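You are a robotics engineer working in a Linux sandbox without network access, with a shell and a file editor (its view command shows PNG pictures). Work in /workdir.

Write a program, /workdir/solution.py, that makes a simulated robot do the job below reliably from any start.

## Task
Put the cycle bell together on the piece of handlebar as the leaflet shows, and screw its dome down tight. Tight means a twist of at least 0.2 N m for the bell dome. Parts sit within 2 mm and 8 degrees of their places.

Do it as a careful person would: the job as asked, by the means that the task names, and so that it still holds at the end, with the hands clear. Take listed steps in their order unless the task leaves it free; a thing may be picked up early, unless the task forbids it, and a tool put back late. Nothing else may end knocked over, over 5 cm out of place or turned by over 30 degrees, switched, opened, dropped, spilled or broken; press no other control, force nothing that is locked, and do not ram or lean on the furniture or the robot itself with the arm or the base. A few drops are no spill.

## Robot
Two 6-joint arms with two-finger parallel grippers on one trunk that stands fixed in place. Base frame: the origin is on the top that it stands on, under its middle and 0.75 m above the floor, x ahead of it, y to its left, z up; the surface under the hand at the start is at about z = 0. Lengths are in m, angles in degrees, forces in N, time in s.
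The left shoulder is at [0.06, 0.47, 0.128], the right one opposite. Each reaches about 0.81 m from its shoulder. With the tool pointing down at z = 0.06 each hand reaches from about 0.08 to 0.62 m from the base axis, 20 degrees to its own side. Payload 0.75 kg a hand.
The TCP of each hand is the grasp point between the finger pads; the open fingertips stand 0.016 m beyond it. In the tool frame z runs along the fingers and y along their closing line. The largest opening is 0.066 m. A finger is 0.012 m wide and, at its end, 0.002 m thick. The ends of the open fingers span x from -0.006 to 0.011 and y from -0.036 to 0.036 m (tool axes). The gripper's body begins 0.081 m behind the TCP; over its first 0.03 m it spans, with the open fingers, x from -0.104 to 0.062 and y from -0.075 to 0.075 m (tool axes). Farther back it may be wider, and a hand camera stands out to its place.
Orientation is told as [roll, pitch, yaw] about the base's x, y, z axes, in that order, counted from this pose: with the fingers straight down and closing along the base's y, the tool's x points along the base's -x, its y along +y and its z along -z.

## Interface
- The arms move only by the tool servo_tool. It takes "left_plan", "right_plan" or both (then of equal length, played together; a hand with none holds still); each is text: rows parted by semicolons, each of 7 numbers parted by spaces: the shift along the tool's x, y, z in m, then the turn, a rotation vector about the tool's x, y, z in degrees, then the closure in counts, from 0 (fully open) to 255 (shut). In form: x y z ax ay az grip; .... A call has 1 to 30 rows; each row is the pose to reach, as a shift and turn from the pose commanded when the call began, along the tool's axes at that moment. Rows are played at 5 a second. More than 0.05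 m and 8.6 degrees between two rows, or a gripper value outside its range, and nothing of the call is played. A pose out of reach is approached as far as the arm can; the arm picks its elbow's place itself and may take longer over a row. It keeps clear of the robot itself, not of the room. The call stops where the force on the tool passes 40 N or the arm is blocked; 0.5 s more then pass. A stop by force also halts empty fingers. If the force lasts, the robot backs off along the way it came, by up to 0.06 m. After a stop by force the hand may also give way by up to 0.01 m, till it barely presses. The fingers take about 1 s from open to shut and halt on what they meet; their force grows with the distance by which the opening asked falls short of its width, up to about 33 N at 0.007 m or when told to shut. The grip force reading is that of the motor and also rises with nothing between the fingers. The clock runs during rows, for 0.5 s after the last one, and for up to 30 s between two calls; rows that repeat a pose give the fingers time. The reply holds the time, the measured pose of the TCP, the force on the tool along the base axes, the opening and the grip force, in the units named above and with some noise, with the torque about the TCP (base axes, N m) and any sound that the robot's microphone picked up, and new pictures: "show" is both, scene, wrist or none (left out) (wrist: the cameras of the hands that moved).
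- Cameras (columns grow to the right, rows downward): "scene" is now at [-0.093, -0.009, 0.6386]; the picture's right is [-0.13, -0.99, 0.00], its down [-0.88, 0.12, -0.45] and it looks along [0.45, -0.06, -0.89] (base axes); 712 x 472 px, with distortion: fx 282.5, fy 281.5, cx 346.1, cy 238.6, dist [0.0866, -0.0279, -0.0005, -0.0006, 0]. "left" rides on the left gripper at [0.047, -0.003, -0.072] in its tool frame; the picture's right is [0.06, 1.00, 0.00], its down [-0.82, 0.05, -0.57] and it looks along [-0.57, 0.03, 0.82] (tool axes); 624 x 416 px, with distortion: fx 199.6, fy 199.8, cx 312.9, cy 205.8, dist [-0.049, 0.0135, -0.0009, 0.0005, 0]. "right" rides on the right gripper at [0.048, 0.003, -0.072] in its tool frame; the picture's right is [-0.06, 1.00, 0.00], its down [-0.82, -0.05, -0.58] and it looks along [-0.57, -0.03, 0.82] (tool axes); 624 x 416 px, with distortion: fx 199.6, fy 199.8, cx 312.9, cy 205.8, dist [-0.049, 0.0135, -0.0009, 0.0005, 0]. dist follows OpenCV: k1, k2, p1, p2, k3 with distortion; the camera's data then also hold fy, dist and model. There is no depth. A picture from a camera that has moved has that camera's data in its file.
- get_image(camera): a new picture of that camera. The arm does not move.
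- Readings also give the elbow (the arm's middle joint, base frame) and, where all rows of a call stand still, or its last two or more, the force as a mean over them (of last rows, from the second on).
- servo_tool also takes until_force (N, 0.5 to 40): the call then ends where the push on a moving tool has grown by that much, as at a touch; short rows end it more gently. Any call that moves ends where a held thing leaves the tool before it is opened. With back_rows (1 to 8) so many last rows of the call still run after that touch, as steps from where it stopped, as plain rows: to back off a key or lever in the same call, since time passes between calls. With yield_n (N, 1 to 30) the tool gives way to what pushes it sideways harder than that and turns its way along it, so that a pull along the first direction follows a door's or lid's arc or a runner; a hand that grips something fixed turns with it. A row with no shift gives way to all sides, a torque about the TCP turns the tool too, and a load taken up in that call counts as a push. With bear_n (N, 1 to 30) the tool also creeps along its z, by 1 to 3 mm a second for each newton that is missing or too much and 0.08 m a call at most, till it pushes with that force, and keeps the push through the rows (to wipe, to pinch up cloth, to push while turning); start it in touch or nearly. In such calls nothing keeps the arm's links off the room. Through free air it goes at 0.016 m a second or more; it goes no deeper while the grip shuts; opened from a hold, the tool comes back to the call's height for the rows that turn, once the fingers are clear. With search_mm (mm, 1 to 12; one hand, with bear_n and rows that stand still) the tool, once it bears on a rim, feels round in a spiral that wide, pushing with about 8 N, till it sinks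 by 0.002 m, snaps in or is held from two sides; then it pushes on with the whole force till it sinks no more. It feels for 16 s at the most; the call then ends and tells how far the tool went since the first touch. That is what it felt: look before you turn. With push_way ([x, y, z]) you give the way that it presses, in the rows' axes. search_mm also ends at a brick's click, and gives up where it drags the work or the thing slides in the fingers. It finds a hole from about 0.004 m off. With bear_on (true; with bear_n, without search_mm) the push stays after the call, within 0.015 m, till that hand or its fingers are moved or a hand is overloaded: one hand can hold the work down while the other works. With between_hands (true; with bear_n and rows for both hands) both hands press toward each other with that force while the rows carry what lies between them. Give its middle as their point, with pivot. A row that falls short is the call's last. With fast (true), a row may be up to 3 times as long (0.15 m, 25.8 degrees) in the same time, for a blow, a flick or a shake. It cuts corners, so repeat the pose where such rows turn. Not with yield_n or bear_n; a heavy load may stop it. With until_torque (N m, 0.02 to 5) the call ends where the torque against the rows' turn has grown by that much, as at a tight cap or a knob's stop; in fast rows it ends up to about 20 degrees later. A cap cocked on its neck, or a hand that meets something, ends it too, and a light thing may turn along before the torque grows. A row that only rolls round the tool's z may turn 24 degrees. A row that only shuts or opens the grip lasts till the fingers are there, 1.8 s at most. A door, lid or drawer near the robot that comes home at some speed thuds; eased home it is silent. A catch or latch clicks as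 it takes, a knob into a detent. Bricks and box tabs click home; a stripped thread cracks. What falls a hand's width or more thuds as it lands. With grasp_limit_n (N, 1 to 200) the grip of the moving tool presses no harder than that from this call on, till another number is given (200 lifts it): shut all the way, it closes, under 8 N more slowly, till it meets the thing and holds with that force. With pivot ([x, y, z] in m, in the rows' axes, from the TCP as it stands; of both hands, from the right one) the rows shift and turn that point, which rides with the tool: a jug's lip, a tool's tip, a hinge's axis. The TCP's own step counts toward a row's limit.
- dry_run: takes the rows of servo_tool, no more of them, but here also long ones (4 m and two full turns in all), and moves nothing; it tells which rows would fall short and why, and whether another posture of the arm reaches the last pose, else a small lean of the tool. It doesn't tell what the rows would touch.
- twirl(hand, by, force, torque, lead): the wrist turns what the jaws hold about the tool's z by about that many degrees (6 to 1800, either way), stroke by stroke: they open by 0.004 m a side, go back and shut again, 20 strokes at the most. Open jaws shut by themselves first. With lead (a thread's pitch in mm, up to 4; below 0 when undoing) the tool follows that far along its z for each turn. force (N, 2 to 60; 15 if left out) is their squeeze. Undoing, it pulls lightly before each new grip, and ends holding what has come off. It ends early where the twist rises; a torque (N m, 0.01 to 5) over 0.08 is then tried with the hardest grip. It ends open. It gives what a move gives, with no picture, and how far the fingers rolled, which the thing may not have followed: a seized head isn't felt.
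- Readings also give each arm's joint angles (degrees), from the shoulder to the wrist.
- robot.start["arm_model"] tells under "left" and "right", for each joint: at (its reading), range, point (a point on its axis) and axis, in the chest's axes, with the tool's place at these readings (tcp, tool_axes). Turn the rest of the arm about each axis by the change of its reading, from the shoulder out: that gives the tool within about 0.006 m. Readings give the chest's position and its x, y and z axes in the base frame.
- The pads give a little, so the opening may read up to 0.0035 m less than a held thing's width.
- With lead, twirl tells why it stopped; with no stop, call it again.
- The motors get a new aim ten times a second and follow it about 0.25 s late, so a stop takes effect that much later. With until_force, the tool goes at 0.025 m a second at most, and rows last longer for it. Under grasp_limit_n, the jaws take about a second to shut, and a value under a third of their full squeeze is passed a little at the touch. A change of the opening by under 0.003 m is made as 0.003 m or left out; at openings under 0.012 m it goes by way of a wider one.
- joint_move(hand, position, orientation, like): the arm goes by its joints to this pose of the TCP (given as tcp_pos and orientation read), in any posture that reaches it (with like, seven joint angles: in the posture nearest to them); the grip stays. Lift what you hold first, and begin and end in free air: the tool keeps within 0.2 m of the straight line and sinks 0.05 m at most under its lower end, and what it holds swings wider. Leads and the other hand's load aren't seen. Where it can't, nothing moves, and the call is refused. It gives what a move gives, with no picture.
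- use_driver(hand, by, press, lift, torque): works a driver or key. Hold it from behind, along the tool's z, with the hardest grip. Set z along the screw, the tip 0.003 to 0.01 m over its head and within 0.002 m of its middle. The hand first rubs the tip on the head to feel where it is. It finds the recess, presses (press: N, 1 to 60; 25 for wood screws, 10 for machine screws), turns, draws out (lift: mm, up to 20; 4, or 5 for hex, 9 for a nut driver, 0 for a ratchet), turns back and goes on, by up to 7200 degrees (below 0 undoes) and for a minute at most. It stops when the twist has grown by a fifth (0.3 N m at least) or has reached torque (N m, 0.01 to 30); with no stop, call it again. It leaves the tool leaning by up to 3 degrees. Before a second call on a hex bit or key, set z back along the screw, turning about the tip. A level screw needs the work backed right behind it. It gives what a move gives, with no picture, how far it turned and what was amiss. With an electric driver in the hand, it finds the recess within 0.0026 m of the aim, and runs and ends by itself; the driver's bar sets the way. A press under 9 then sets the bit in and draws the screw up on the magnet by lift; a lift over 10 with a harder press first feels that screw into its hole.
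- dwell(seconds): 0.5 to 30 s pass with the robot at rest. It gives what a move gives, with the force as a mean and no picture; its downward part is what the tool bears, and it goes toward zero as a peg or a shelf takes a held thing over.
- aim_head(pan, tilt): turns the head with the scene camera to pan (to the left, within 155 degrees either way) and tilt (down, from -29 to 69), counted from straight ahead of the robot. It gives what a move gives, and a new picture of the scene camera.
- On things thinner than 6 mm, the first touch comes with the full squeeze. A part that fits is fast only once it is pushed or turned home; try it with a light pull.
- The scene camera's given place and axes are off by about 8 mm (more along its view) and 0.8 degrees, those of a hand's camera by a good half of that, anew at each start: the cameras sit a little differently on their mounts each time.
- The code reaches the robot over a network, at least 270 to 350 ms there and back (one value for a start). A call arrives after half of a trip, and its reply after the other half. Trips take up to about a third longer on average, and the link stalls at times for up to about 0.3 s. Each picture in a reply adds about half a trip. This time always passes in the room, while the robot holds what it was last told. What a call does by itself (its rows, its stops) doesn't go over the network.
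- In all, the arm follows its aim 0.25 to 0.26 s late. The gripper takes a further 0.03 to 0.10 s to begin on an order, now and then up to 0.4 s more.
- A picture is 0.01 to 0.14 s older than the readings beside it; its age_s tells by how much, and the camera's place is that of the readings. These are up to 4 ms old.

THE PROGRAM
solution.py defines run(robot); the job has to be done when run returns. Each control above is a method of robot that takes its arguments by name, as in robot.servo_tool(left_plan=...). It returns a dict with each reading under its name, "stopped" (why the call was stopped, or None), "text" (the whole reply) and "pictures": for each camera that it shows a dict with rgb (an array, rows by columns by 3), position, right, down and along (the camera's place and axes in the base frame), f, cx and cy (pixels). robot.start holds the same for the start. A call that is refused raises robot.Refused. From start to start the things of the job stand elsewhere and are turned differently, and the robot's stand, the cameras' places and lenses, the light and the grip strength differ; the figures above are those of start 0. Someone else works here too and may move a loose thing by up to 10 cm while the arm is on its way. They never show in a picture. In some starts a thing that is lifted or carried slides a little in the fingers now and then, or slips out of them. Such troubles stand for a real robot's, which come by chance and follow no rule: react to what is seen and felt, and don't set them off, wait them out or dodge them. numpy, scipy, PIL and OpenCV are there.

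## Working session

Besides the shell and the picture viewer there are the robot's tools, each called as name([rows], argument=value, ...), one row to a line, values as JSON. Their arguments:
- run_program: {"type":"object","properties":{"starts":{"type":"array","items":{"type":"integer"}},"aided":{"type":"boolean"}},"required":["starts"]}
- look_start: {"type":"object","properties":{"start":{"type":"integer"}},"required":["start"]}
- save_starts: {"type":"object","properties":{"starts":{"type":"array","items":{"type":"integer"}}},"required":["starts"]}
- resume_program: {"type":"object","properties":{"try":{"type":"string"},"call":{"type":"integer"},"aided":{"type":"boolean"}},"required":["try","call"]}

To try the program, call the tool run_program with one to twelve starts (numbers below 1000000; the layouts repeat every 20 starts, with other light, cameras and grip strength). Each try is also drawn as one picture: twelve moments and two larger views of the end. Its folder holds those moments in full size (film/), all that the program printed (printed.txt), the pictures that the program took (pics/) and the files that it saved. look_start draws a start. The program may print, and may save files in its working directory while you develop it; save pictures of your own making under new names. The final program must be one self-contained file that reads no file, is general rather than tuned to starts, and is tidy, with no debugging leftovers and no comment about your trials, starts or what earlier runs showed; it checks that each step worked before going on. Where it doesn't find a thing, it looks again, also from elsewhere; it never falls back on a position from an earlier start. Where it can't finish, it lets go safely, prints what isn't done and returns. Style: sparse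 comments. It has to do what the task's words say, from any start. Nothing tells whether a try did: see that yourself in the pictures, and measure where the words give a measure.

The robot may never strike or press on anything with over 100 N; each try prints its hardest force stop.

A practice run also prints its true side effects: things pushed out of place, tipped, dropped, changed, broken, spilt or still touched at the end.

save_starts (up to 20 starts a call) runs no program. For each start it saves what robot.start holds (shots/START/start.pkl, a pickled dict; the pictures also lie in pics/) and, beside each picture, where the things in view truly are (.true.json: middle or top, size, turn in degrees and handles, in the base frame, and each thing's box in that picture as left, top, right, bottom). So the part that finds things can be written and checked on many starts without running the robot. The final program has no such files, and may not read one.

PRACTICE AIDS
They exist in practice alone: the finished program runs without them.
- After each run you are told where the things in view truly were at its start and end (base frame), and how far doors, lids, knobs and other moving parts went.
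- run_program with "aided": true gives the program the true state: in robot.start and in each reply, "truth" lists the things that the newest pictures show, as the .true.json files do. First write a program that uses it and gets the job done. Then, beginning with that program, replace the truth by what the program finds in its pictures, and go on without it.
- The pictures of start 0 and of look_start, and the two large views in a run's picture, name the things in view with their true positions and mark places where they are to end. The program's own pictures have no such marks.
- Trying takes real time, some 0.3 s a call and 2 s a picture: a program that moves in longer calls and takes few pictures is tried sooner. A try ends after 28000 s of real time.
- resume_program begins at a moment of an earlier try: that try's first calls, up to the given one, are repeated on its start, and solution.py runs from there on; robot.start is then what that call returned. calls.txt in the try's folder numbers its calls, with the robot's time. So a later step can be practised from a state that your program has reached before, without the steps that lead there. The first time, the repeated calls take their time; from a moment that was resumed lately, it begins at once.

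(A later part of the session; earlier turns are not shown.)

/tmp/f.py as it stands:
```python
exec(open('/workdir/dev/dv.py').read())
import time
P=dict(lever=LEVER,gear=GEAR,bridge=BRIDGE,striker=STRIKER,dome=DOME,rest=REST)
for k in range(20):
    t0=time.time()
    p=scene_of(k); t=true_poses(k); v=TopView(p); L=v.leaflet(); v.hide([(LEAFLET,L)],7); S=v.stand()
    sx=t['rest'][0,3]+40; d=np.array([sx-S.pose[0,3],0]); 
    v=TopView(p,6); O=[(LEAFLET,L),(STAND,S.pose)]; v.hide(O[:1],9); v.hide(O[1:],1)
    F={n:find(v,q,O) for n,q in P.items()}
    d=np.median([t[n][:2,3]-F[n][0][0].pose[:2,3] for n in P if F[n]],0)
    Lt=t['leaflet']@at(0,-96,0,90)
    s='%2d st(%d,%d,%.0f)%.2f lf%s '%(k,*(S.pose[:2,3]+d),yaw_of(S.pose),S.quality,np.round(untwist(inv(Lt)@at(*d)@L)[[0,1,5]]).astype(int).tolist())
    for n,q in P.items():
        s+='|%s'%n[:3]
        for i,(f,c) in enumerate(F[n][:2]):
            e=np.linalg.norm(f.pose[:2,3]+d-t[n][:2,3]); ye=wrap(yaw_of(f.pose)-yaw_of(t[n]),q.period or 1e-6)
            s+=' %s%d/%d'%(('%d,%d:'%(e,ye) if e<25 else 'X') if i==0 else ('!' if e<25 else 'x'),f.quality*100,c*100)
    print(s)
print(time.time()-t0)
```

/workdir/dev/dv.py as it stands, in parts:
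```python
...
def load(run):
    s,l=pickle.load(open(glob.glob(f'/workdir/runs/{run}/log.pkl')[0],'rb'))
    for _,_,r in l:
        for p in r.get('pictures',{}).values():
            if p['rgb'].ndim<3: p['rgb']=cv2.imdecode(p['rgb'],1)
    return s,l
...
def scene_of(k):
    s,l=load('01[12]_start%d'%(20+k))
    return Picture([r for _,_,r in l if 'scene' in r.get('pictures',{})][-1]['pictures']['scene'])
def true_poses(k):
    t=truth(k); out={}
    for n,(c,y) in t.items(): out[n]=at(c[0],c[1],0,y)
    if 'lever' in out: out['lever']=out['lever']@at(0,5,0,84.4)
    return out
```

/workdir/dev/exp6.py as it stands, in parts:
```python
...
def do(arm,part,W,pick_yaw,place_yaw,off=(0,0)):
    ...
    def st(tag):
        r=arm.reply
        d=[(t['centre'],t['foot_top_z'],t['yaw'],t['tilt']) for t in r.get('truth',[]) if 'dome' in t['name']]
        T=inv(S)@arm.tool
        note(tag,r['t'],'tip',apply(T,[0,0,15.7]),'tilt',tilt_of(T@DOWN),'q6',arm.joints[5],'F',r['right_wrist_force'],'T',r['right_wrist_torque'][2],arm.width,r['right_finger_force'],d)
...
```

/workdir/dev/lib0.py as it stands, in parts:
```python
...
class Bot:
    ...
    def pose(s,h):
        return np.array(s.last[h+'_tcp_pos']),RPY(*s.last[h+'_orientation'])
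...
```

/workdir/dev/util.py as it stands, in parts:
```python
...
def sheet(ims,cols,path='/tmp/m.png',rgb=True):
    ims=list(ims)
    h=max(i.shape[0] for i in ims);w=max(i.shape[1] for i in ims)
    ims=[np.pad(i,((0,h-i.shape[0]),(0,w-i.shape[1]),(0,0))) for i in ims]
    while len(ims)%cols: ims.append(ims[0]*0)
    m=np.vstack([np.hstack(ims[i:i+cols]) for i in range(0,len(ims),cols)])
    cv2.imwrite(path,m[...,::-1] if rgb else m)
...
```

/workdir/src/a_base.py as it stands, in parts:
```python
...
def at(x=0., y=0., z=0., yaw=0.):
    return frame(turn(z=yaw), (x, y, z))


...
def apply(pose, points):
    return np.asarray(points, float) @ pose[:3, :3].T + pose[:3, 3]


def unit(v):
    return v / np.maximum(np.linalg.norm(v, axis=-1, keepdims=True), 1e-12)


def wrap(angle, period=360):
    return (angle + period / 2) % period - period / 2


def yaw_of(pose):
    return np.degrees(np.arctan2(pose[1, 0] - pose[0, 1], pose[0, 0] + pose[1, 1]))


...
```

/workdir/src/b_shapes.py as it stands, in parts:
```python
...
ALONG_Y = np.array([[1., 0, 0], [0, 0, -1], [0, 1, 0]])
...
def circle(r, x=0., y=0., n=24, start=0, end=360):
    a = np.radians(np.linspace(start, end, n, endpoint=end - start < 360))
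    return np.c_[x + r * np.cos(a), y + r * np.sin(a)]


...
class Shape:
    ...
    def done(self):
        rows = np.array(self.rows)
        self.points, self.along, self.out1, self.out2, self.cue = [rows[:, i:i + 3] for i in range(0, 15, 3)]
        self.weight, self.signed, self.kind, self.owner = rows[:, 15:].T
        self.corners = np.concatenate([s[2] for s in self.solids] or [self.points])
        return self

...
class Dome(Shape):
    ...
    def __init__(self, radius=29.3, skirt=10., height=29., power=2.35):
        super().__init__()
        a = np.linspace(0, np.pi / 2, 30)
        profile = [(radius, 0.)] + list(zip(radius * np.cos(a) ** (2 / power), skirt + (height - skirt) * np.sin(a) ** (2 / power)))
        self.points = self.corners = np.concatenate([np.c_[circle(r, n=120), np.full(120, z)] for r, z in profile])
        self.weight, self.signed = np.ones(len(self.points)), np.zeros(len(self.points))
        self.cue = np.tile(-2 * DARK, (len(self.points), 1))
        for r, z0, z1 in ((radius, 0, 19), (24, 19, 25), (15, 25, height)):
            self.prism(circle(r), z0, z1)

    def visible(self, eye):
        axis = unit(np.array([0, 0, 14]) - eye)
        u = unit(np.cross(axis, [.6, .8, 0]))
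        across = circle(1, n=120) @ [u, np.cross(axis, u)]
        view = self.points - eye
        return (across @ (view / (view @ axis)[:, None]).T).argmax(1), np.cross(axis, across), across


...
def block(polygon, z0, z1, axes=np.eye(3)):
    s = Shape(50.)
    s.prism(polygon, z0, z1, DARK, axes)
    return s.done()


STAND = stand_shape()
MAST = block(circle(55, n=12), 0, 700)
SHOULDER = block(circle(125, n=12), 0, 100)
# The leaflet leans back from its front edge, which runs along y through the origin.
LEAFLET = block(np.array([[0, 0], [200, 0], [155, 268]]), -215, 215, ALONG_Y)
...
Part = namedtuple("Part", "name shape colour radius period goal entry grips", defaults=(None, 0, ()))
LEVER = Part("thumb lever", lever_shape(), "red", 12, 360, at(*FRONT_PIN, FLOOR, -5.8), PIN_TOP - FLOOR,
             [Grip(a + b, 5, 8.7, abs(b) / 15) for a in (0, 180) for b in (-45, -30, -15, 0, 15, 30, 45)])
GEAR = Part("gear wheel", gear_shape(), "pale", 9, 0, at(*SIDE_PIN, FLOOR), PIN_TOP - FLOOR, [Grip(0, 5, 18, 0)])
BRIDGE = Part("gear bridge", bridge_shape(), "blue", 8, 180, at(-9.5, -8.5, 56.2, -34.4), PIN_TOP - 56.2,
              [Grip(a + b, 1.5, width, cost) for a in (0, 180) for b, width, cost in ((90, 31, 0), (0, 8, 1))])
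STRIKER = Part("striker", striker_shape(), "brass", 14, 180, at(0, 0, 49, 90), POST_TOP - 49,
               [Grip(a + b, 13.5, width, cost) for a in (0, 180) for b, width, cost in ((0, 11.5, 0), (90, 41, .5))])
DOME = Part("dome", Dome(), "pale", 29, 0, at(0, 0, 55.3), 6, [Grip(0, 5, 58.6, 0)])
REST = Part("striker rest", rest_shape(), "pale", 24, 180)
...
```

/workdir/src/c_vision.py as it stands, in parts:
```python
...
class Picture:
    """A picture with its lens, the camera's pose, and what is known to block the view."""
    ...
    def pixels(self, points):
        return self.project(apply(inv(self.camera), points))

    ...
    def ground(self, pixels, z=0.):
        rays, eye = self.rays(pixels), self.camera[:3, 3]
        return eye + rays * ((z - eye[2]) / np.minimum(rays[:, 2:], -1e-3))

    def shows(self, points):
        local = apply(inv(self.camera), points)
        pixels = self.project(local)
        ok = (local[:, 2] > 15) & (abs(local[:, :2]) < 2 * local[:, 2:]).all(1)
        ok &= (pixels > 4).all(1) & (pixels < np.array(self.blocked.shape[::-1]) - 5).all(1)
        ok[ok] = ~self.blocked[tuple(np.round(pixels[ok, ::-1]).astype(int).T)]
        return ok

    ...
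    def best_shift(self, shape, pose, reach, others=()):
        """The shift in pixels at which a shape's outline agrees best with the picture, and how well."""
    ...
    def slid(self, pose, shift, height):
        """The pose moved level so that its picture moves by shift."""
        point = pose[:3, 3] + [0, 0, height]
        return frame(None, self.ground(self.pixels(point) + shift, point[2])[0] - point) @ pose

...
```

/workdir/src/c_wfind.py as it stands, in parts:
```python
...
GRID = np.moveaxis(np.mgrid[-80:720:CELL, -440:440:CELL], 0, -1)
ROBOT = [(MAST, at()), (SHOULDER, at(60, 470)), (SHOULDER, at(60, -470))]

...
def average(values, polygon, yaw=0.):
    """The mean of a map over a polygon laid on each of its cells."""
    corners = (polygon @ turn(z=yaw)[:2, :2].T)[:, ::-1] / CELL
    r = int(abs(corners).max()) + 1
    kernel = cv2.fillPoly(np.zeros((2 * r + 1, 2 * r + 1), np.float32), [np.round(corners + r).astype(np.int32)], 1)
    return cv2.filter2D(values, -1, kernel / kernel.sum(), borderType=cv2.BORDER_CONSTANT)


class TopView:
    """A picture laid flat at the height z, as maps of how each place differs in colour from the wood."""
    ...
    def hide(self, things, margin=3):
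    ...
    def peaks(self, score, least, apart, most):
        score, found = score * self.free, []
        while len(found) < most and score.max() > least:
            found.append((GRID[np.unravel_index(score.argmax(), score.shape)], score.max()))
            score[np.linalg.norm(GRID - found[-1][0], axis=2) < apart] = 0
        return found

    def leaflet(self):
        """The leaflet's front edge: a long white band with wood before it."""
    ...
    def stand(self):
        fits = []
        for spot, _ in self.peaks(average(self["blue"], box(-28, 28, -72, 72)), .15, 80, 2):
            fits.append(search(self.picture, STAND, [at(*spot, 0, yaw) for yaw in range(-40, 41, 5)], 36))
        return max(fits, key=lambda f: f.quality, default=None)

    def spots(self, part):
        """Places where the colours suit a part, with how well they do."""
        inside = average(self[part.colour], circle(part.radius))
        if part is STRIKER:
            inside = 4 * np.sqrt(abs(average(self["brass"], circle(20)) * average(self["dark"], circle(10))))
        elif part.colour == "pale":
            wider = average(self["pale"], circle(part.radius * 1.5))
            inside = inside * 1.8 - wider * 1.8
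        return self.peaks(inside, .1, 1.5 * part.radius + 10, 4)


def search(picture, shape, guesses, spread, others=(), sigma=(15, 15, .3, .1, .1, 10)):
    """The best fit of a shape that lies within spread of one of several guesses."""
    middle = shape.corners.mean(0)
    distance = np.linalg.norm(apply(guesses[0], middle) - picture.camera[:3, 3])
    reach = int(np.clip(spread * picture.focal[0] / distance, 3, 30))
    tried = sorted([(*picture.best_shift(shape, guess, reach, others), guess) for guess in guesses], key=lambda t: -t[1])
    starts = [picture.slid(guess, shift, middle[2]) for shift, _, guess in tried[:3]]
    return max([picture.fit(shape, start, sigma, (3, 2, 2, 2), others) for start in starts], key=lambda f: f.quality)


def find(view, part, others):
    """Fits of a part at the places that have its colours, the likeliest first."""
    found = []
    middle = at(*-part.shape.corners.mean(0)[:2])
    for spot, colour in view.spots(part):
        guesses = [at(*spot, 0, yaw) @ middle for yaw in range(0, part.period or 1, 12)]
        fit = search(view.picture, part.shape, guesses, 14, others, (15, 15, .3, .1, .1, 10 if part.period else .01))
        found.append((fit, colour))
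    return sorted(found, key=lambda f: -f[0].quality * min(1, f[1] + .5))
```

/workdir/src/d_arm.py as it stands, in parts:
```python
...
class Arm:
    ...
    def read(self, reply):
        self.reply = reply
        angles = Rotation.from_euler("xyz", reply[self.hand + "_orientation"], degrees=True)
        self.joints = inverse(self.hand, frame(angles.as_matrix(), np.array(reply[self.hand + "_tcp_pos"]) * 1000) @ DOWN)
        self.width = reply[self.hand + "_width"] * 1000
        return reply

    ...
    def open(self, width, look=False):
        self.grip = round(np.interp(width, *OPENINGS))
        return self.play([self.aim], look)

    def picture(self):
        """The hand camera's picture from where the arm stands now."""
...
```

View /tmp/m.png

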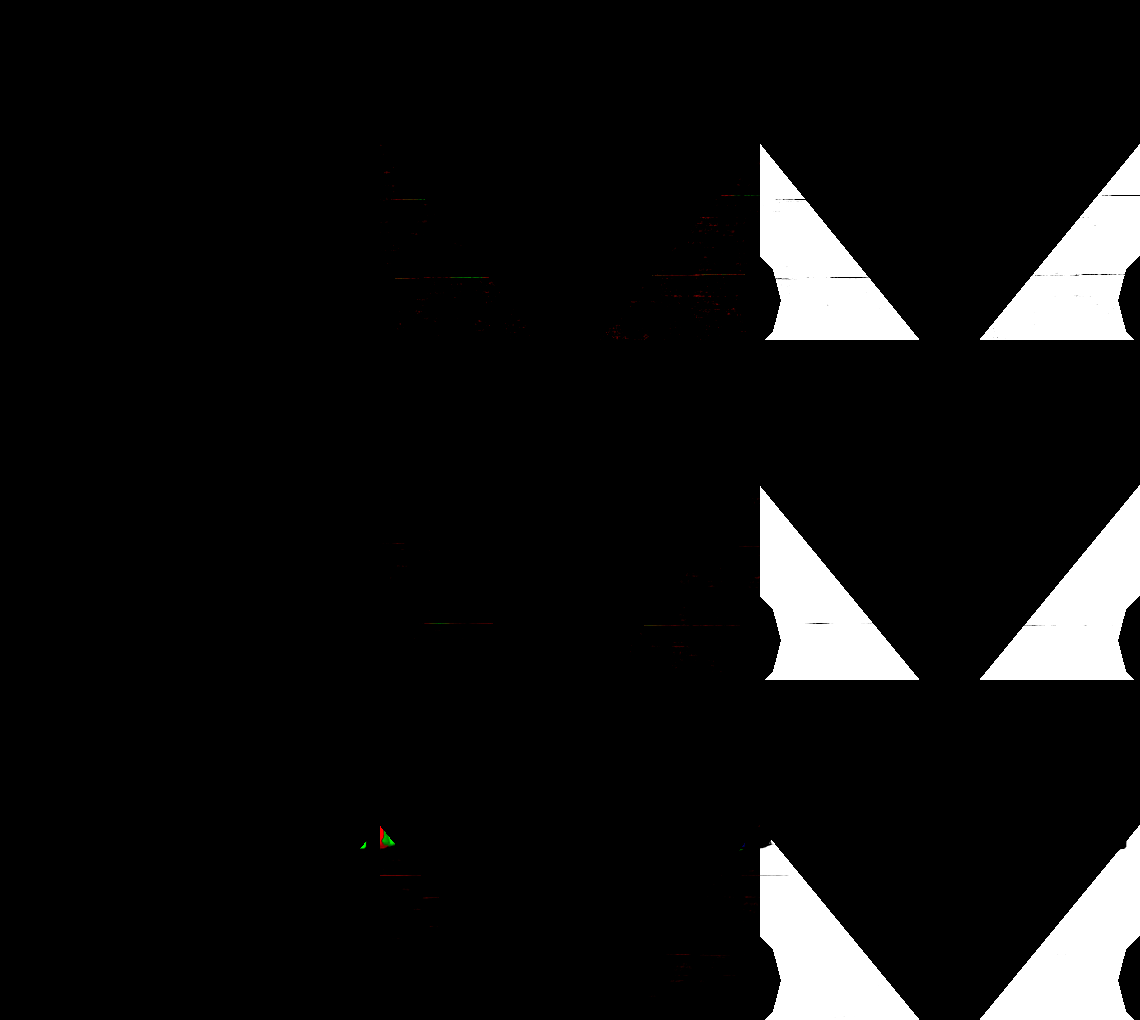

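```bash
cd /workdir && python3 - <<'E'
exec(open('/workdir/dev/dv.py').read())
ims=[]
for run in ('006_start18','006_start8','009_start18'):
    s,l=load(run)
    for _,_,r in l:
        for c,d in r.get('pictures',{}).items():
            if c=='scene': continue
            p=Picture(d)
            if p.shows(np.array([[0,0,0.],[0,0,100.]])).all(): ims.append((run,p))
out=[]
for run,p in [ims[1],ims[-1]]:
    im=p.rgb.astype('uint8').copy()
    for z in range(0,300,50):
        for y in (0,):
            u=p.pixels(np.array([0,y,z*1.])); cv2.circle(im,tuple(np.clip(u,-999,999).astype(int).tolist()),2,(0,255,0),-1)
    out.append(im); print(run,p.camera[:3,3])
f=cv2.imread(glob.glob('runs/013_start18/film/05_*')[0])[...,::-1]
out.append(cv2.resize(f,(624,416))); out.append(cv2.resize(scene_of(19).rgb.astype('uint8'),(624,416)))
sheet(out,2,'/tmp/n.png')
E
```

```text
009_start18 [199.6  37.9 148.3]
009_start18 [289.5  74.6 218.5]
```

View /tmp/n.png

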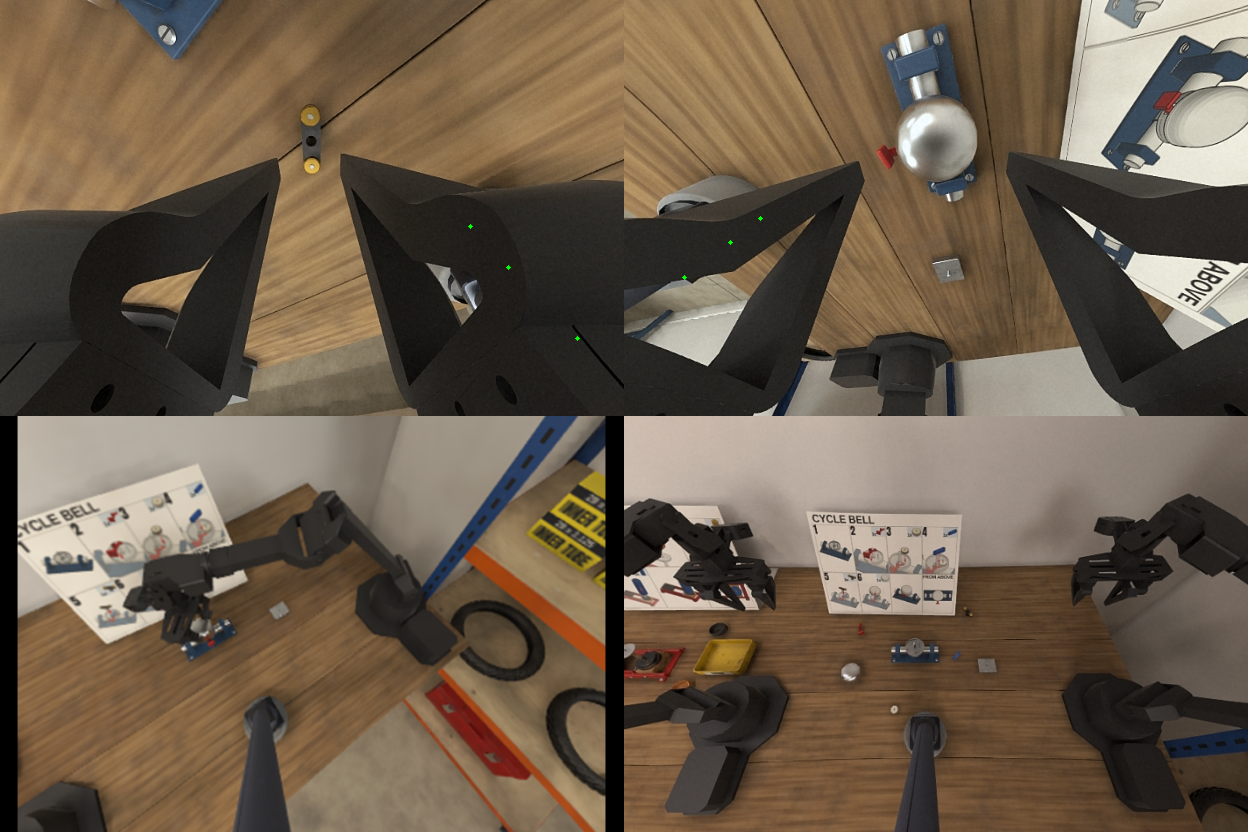

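```bash
cd /workdir && python3 - <<'E'
s=open('src/b_shapes.py').read()
s=s.replace("MAST = block(circle(55, n=12), 0, 700)\n","MAST_FOOT = block(circle(54, n=12), 0, 20)\nMAST = block(np.array([[-28, 0], [28, 0], [-50, 500], [-110, 500]]), -24, 24, ALONG_Y)\n")
open('src/b_shapes.py','w').write(s)
s=open('src/c_wfind.py').read()
s=s.replace("ROBOT = [(MAST, at()), ","ROBOT = [(MAST, at()), (MAST_FOOT, at()), ")
open('src/c_wfind.py','w').write(s)
E
python3 /tmp/f.py
```

```text
 0 st(373,-18,1)0.67 lf[-3, 2, 2] |lev 3,0:72/50 !38/28|gea 3,0:75/90 x30/43|bri 2,2:82/73|str 2,60:21/66 x16/22|dom X48/70 !48/84|res 6,0:91/73 x52/77
 1 st(375,30,0)0.66 lf[2, -1, 1] |lev 0,2:54/58 !23/29|gea 1,0:67/89 x42/44|bri 0,2:82/66|str 1,0:45/79 !29/28|dom 2,0:65/87 x54/72|res 5,0:91/74 x51/70
 2 st(325,29,-1)0.74 lf[2, -4, -1] |lev X40/50 !45/32|gea 1,0:80/85 x31/44|bri 2,0:93/72|str 3,-1:55/79 x16/12|dom 7,0:63/86 x54/69|res 0,-2:95/75 x43/70
 3 st(274,-17,1)0.59 lf[5, -4, 1] |lev 4,0:62/52 !29/29|gea 4,0:88/80 x23/44|bri 2,1:79/62|str 1,-1:43/97 x15/22|dom 14,0:60/85 x42/74|res 6,0:93/71 x50/71
 4 st(376,30,-0)0.67 lf[1, -2, 0] |lev 22,177:30/55 !27/30|gea 0,0:71/80 x26/64|bri 0,0:76/70|str 0,-1:42/67 x23/27|dom 2,0:68/85 x32/73|res 2,0:91/73 x63/32
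 5 st(326,30,-0)0.64 lf[2, -2, 1] |lev 2,0:61/52 !63/27|gea 1,0:83/87 x31/46|bri 0,4:75/70|str 1,3:45/51 x19/23|dom 0,0:64/82 x41/71|res 3,0:93/76 x54/79
 6 st(275,-70,-0)0.77 lf[0, 0, -1] |lev 2,0:71/54 !32/31|gea 3,0:98/88 x27/44|bri 2,3:90/70|str 2,0:56/97 x23/132|dom 5,0:78/84 x42/69|res 1,-1:93/75 x48/70
 7 st(374,28,0)0.60 lf[-3, -3, 1] |lev 9,0:66/53 !45/31|gea 3,0:72/88 x21/54|bri 3,5:70/70|str 2,2:44/94 x21/12|dom 1,0:59/85 x43/70|res 5,0:94/76 x45/55
 8 st(375,30,0)0.58 lf[2, 3, 0] |lev 0,0:62/33 !41/55|gea 1,0:64/74 x36/43|bri 0,-2:66/76|str 2,-41:27/70 !29/14|dom X48/75 !42/88|res 5,1:91/72 x50/61
 9 st(373,-20,0)0.65 lf[-4, 2, 0] |lev 7,1:74/32 !43/58|gea 5,0:72/87 x29/43|bri 2,1:81/67|str 1,2:47/87 x20/22|dom 14,0:63/78 x41/68|res 6,0:67/74 x50/83
10 st(222,-18,1)0.70 lf[-4, 4, 0] |lev 19,177:34/55 !36/35|gea 7,0:74/88 x31/45|bri 4,2:87/67|str 4,1:51/83 x20/25|dom 10,0:45/78 x44/70|res 3,0:93/76 x43/83
11 st(225,30,1)0.61 lf[-3, 2, 0] |lev 4,0:64/51 !64/26|gea 2,0:88/86 x27/45|bri 2,1:78/67|str 1,0:46/83 x10/61|dom 12,0:48/78 x41/69|res 5,0:89/75 x43/84
12 st(324,-19,-1)0.57 lf[6, 4, 0] |lev 2,0:68/36 !33/60|gea 0,0:69/72 x25/64|bri 2,0:75/69|str 1,44:30/75 x25/30|dom 1,0:57/89 x50/73|res 3,0:90/74 x47/62
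13 st(318,29,2)0.59 lf[-1, 0, 0] |lev 11,-176:41/49 x41/30|gea 1,0:81/78 x22/46|bri 5,2:80/53|str 6,-32:24/75 !13/42|dom 8,0:64/86 x47/72|res 6,2:91/72 x50/68
14 st(324,-70,-1)0.64 lf[-4, -3, 0] |lev X40/51 !40/26|gea 0,0:78/87 x28/45|bri 4,3:83/14 !70/17|str 3,-1:51/73 x19/137|dom 4,0:72/87 x52/69|res 3,-1:68/76 x59/69
15 st(324,30,-0)0.59 lf[-1, 4, -1] |lev 1,0:67/34 x31/57|gea 0,0:80/79 x34/46|bri 3,-1:69/68|str 0,43:22/69|dom X39/73 !33/86|res 1,-1:88/74 x40/71
16 st(375,-119,-0)0.66 lf[3, -2, 0] |lev 1,-2:68/58 !69/16|gea 0,0:72/71 x46/44|bri 0,0:75/55|str X24/158 x21/166|dom 10,0:59/83 x50/73|res 4,0:91/72 x51/77
17 st(374,-19,0)0.66 lf[3, -3, 0] |lev 23,172:35/56 !27/36|gea 0,0:83/75 x30/42|bri 0,0:76/72|str 1,0:46/91 x16/11|dom 3,0:65/88 x52/73|res 5,0:95/73 x53/68
18 st(275,31,-1)0.73 lf[4, 7, -1] |lev 0,-1:71/33 !44/62|gea 1,0:98/76 x25/43|bri 1,0:93/61|str 1,0:52/86 x34/16|dom X56/73 !43/84|res 1,0:96/74 x48/75
19 st(222,30,0)0.66 lf[-3, 2, 1] |lev 5,0:65/58 !65/24|gea X36/44 x21/44|bri 2,1:73/53|str 3,-40:34/79 x17/19|dom X46/72 !43/83|res 1,0:92/76 x43/77
2.252316951751709
```

```bash
cd /workdir && python3 - <<'E'
s=open('src/b_shapes.py').read()
s=s.replace("[[-28, 0], [28, 0], [-50, 500], [-110, 500]]","[[-28, 0], [28, 0], [-105, 500], [-200, 500]]")
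s=s.replace('''        self.corners = np.concatenate([s[2] for s in self.solids] or [self.points])
''','''        self.middle = np.average(self.points, 0, self.weight)
''')
s=s.replace("self.points = self.corners = np.concatenate(","self.middle = np.array([0, 0, 14.])\n        self.points = np.concatenate(")
s=s.replace("unit(np.array([0, 0, 14]) - eye)","unit(self.middle - eye)")
s=s.replace('"red", 12,','"red", 18,')
open('src/b_shapes.py','w').write(s)
s=open('src/c_wfind.py').read()
a=s.index("    def spots(")
s=s[:a]+'''    def spots(self, part):
        """Places where the colours suit a part, with how well they do."""
        score = average(self[part.colour], circle(part.radius))
        if part is STRIKER:
            score = 4 * np.sqrt(abs(score * average(self["dark"], circle(10)))) * average(self["wood"], circle(40))
        elif part.colour == "pale":
            score = 1.8 * (score - average(self["pale"], circle(part.radius * 1.5)))
        return self.peaks(score, .1, 1.5 * part.radius + 10, 4)

    def fits(self, part, others):
        """A part fitted at each place that has its colours, with a mark for how likely it is there."""
        found = []
        for spot, colour in self.spots(part):
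            middle = part.shape.middle
            spot = self.picture.ground(self.picture.pixels(np.r_[spot, self.z]), middle[2])[0]
            guesses = [at(*spot[:2], 0, yaw) @ at(*-middle[:2]) for yaw in range(0, part.period or 1, 12)]
            fit = search(self.picture, part.shape, guesses, 14, others, 10 if part.period else .01)
            found.append((fit.quality * min(1, colour / part.strength), part, fit))
        return found


def search(picture, shape, guesses, spread, others=(), yaw=10):
    """The best fit of a shape that stands within spread of one of several guesses."""
    distance = np.linalg.norm(apply(guesses[0], shape.middle) - picture.camera[:3, 3])
    reach = int(np.clip(spread * picture.focal[0] / distance, 3, 30))
    tried = sorted([(*picture.best_shift(shape, guess, reach, others), guess) for guess in guesses], key=lambda t: -t[1])
    starts = [picture.slid(guess, shift, shape.middle[2]) for shift, _, guess in tried[:3]]
    fits = [picture.fit(shape, start, (15, 15, .3, .1, .1, yaw), (3, 2, 2, 2), others) for start in starts]
    return max(fits, key=lambda f: f.quality)


def survey(picture, parts, others):
    """Where a picture shows the parts on the table: marks and poses by name, the likeliest first."""
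    view = TopView(picture, 6.)
    view.hide(others)
    found, taken = {part.name: [] for part in parts}, []
    for mark, part, fit in sorted([f for part in parts for f in view.fits(part, others)], key=lambda f: -f[0]):
        middle = apply(fit.pose, part.shape.middle)
        if mark > .15 and all(np.linalg.norm(middle - place) > max(radius, part.radius) for place, radius in taken):
            if not found[part.name]:
                taken.append((middle, part.radius))
            found[part.name].append((mark, fit.pose))
    return found


'''
s=s.replace("part.strength","(.35 if part is LEVER else .7)")
open('src/c_wfind.py','w').write(s)
s=open('src/b_shapes.py').read()
s=s.replace('"brass", 14,','"brass", 20,')
open('src/b_shapes.py','w').write(s)
E
cat > /tmp/f.py <<'E'
exec(open('/workdir/dev/dv.py').read())
import time
P=dict(lever=LEVER,gear=GEAR,bridge=BRIDGE,striker=STRIKER,dome=DOME,rest=REST)
for k in range(20):
    t0=time.time()
    p=scene_of(k); t=true_poses(k); v=TopView(p); L=v.leaflet(); v.hide([(LEAFLET,L)],7); S=v.stand()
    O=[(LEAFLET,L),(STAND,S.pose)]
    F=survey(p,P.values(),O); F={n:F[q.name] for n,q in P.items()}
    d=np.median([t[n][:2,3]-F[n][0][1][:2,3] for n in P if F[n]],0)
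    s='%2d st(%d,%d,%.0f)%.2f '%(k,*(S.pose[:2,3]+d),yaw_of(S.pose),S.quality)
    for n,q in P.items():
        s+='|%s'%n[:3]
        for i,(m,f) in enumerate(F[n][:2]):
            e=np.linalg.norm(f[:2,3]+d-t[n][:2,3]); ye=wrap(yaw_of(f)-yaw_of(t[n]),q.period or 1e-6)
            s+=' %s%d'%(('%d,%d:'%(e,ye) if e<25 else 'X') if i==0 else ('!' if e<25 else 'x'),m*100)
    print(s)
print(time.time()-t0)
E
python3 /tmp/f.py
```

```text
 0 st(374,-19,1)0.67 |lev 3,0:72|gea 3,0:75|bri 1,0:82|str 1,0:39|dom 9,0:50 x21|res 6,0:91 x56
 1 st(375,30,0)0.66 |lev 0,2:54|gea 1,0:67|bri 1,0:68|str 1,0:44|dom 2,0:67 x18|res 5,0:91 x32
 2 st(325,29,-1)0.74 |lev 3,-1:76|gea 1,0:80 x18|bri 2,0:93|str 3,-2:56|dom 7,0:63 x18|res 0,0:94 x30
 3 st(274,-17,1)0.59 |lev 4,1:62|gea 4,0:89|bri 2,0:70|str 1,-2:43|dom 14,0:61 x32|res 6,0:93 x20
 4 st(375,30,-0)0.67 |lev 0,0:65|gea 0,0:71 x24|bri 0,0:76|str 0,0:39|dom 12,0:57|res 2,0:91 x29
 5 st(325,30,-0)0.64 |lev 2,0:61|gea 0,0:83|bri 0,4:75|str 1,0:28|dom 3,0:58 x28|res 2,0:93 x32
 6 st(275,-70,-0)0.77 |lev 2,0:71|gea 2,0:98 x18|bri 2,2:90|str 2,0:56 x18|dom 5,0:78 x19|res 1,0:93 x24
 7 st(374,30,0)0.60 |lev 7,0:66|gea 1,0:72 x17|bri 4,5:70|str 4,2:44|dom 10,0:37 x17|res 4,0:94 x51
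 8 st(374,30,0)0.58 |lev 0,0:62|gea 0,0:64|bri 1,-2:66|str 0,0:38|dom 12,0:42|res 4,1:91 x44
 9 st(374,-20,0)0.65 |lev 7,1:74|gea 4,0:72|bri 1,2:78|str 2,2:47|dom 1,0:49|res 5,-1:81 x51
10 st(224,-20,1)0.71 |lev 0,0:81|gea 6,0:74 x17|bri 1,2:83|str 2,0:40|dom 12,0:54|res 4,0:93 x23
11 st(225,30,1)0.61 |lev 4,0:65|gea 2,0:88 x15|bri 2,1:76|str 1,0:39|dom 12,0:40 x22|res 5,0:89 x41
12 st(324,-19,-1)0.57 |lev 2,0:66|gea 0,0:69 x24|bri 2,0:74|str 0,0:38|dom 1,0:57|res 2,0:90 x18
13 st(324,30,2)0.59 |lev 3,1:65|gea 5,0:81 x16|bri 3,5:52|str 6,2:45|dom 2,0:64 x24|res 9,2:91 x25
14 st(324,-69,-1)0.64 |lev 3,0:73|gea 1,0:78 x16|bri|str 2,-1:50 x18|dom 4,0:72 x25|res 3,-3:74 x30
15 st(325,29,-0)0.59 |lev 2,0:67|gea 1,0:79 x15|bri 2,-1:67|str 0,45:21|dom 1,0:52 x25|res 1,0:88 x29
16 st(375,-119,-0)0.66 |lev 1,-1:69|gea 0,0:72 x22|bri 0,0:60|str 0,0:35 x22|dom 10,0:59 x38|res 4,0:92 x40
17 st(374,-19,0)0.66 |lev 2,0:70|gea 0,0:83 x15|bri 0,0:76|str 1,0:47|dom 11,0:48 x28|res 5,0:95 x50
18 st(275,31,-1)0.73 |lev 0,0:68|gea 2,0:98 x19|bri 1,0:82|str 2,0:52|dom 7,0:44 x17|res 1,0:96 x48
19 st(224,30,0)0.66 |lev 4,0:65|gea 1,0:98 x18|bri 1,1:55|str 3,-1:39|dom 11,0:42|res 2,0:92 x20
2.0956788063049316
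```

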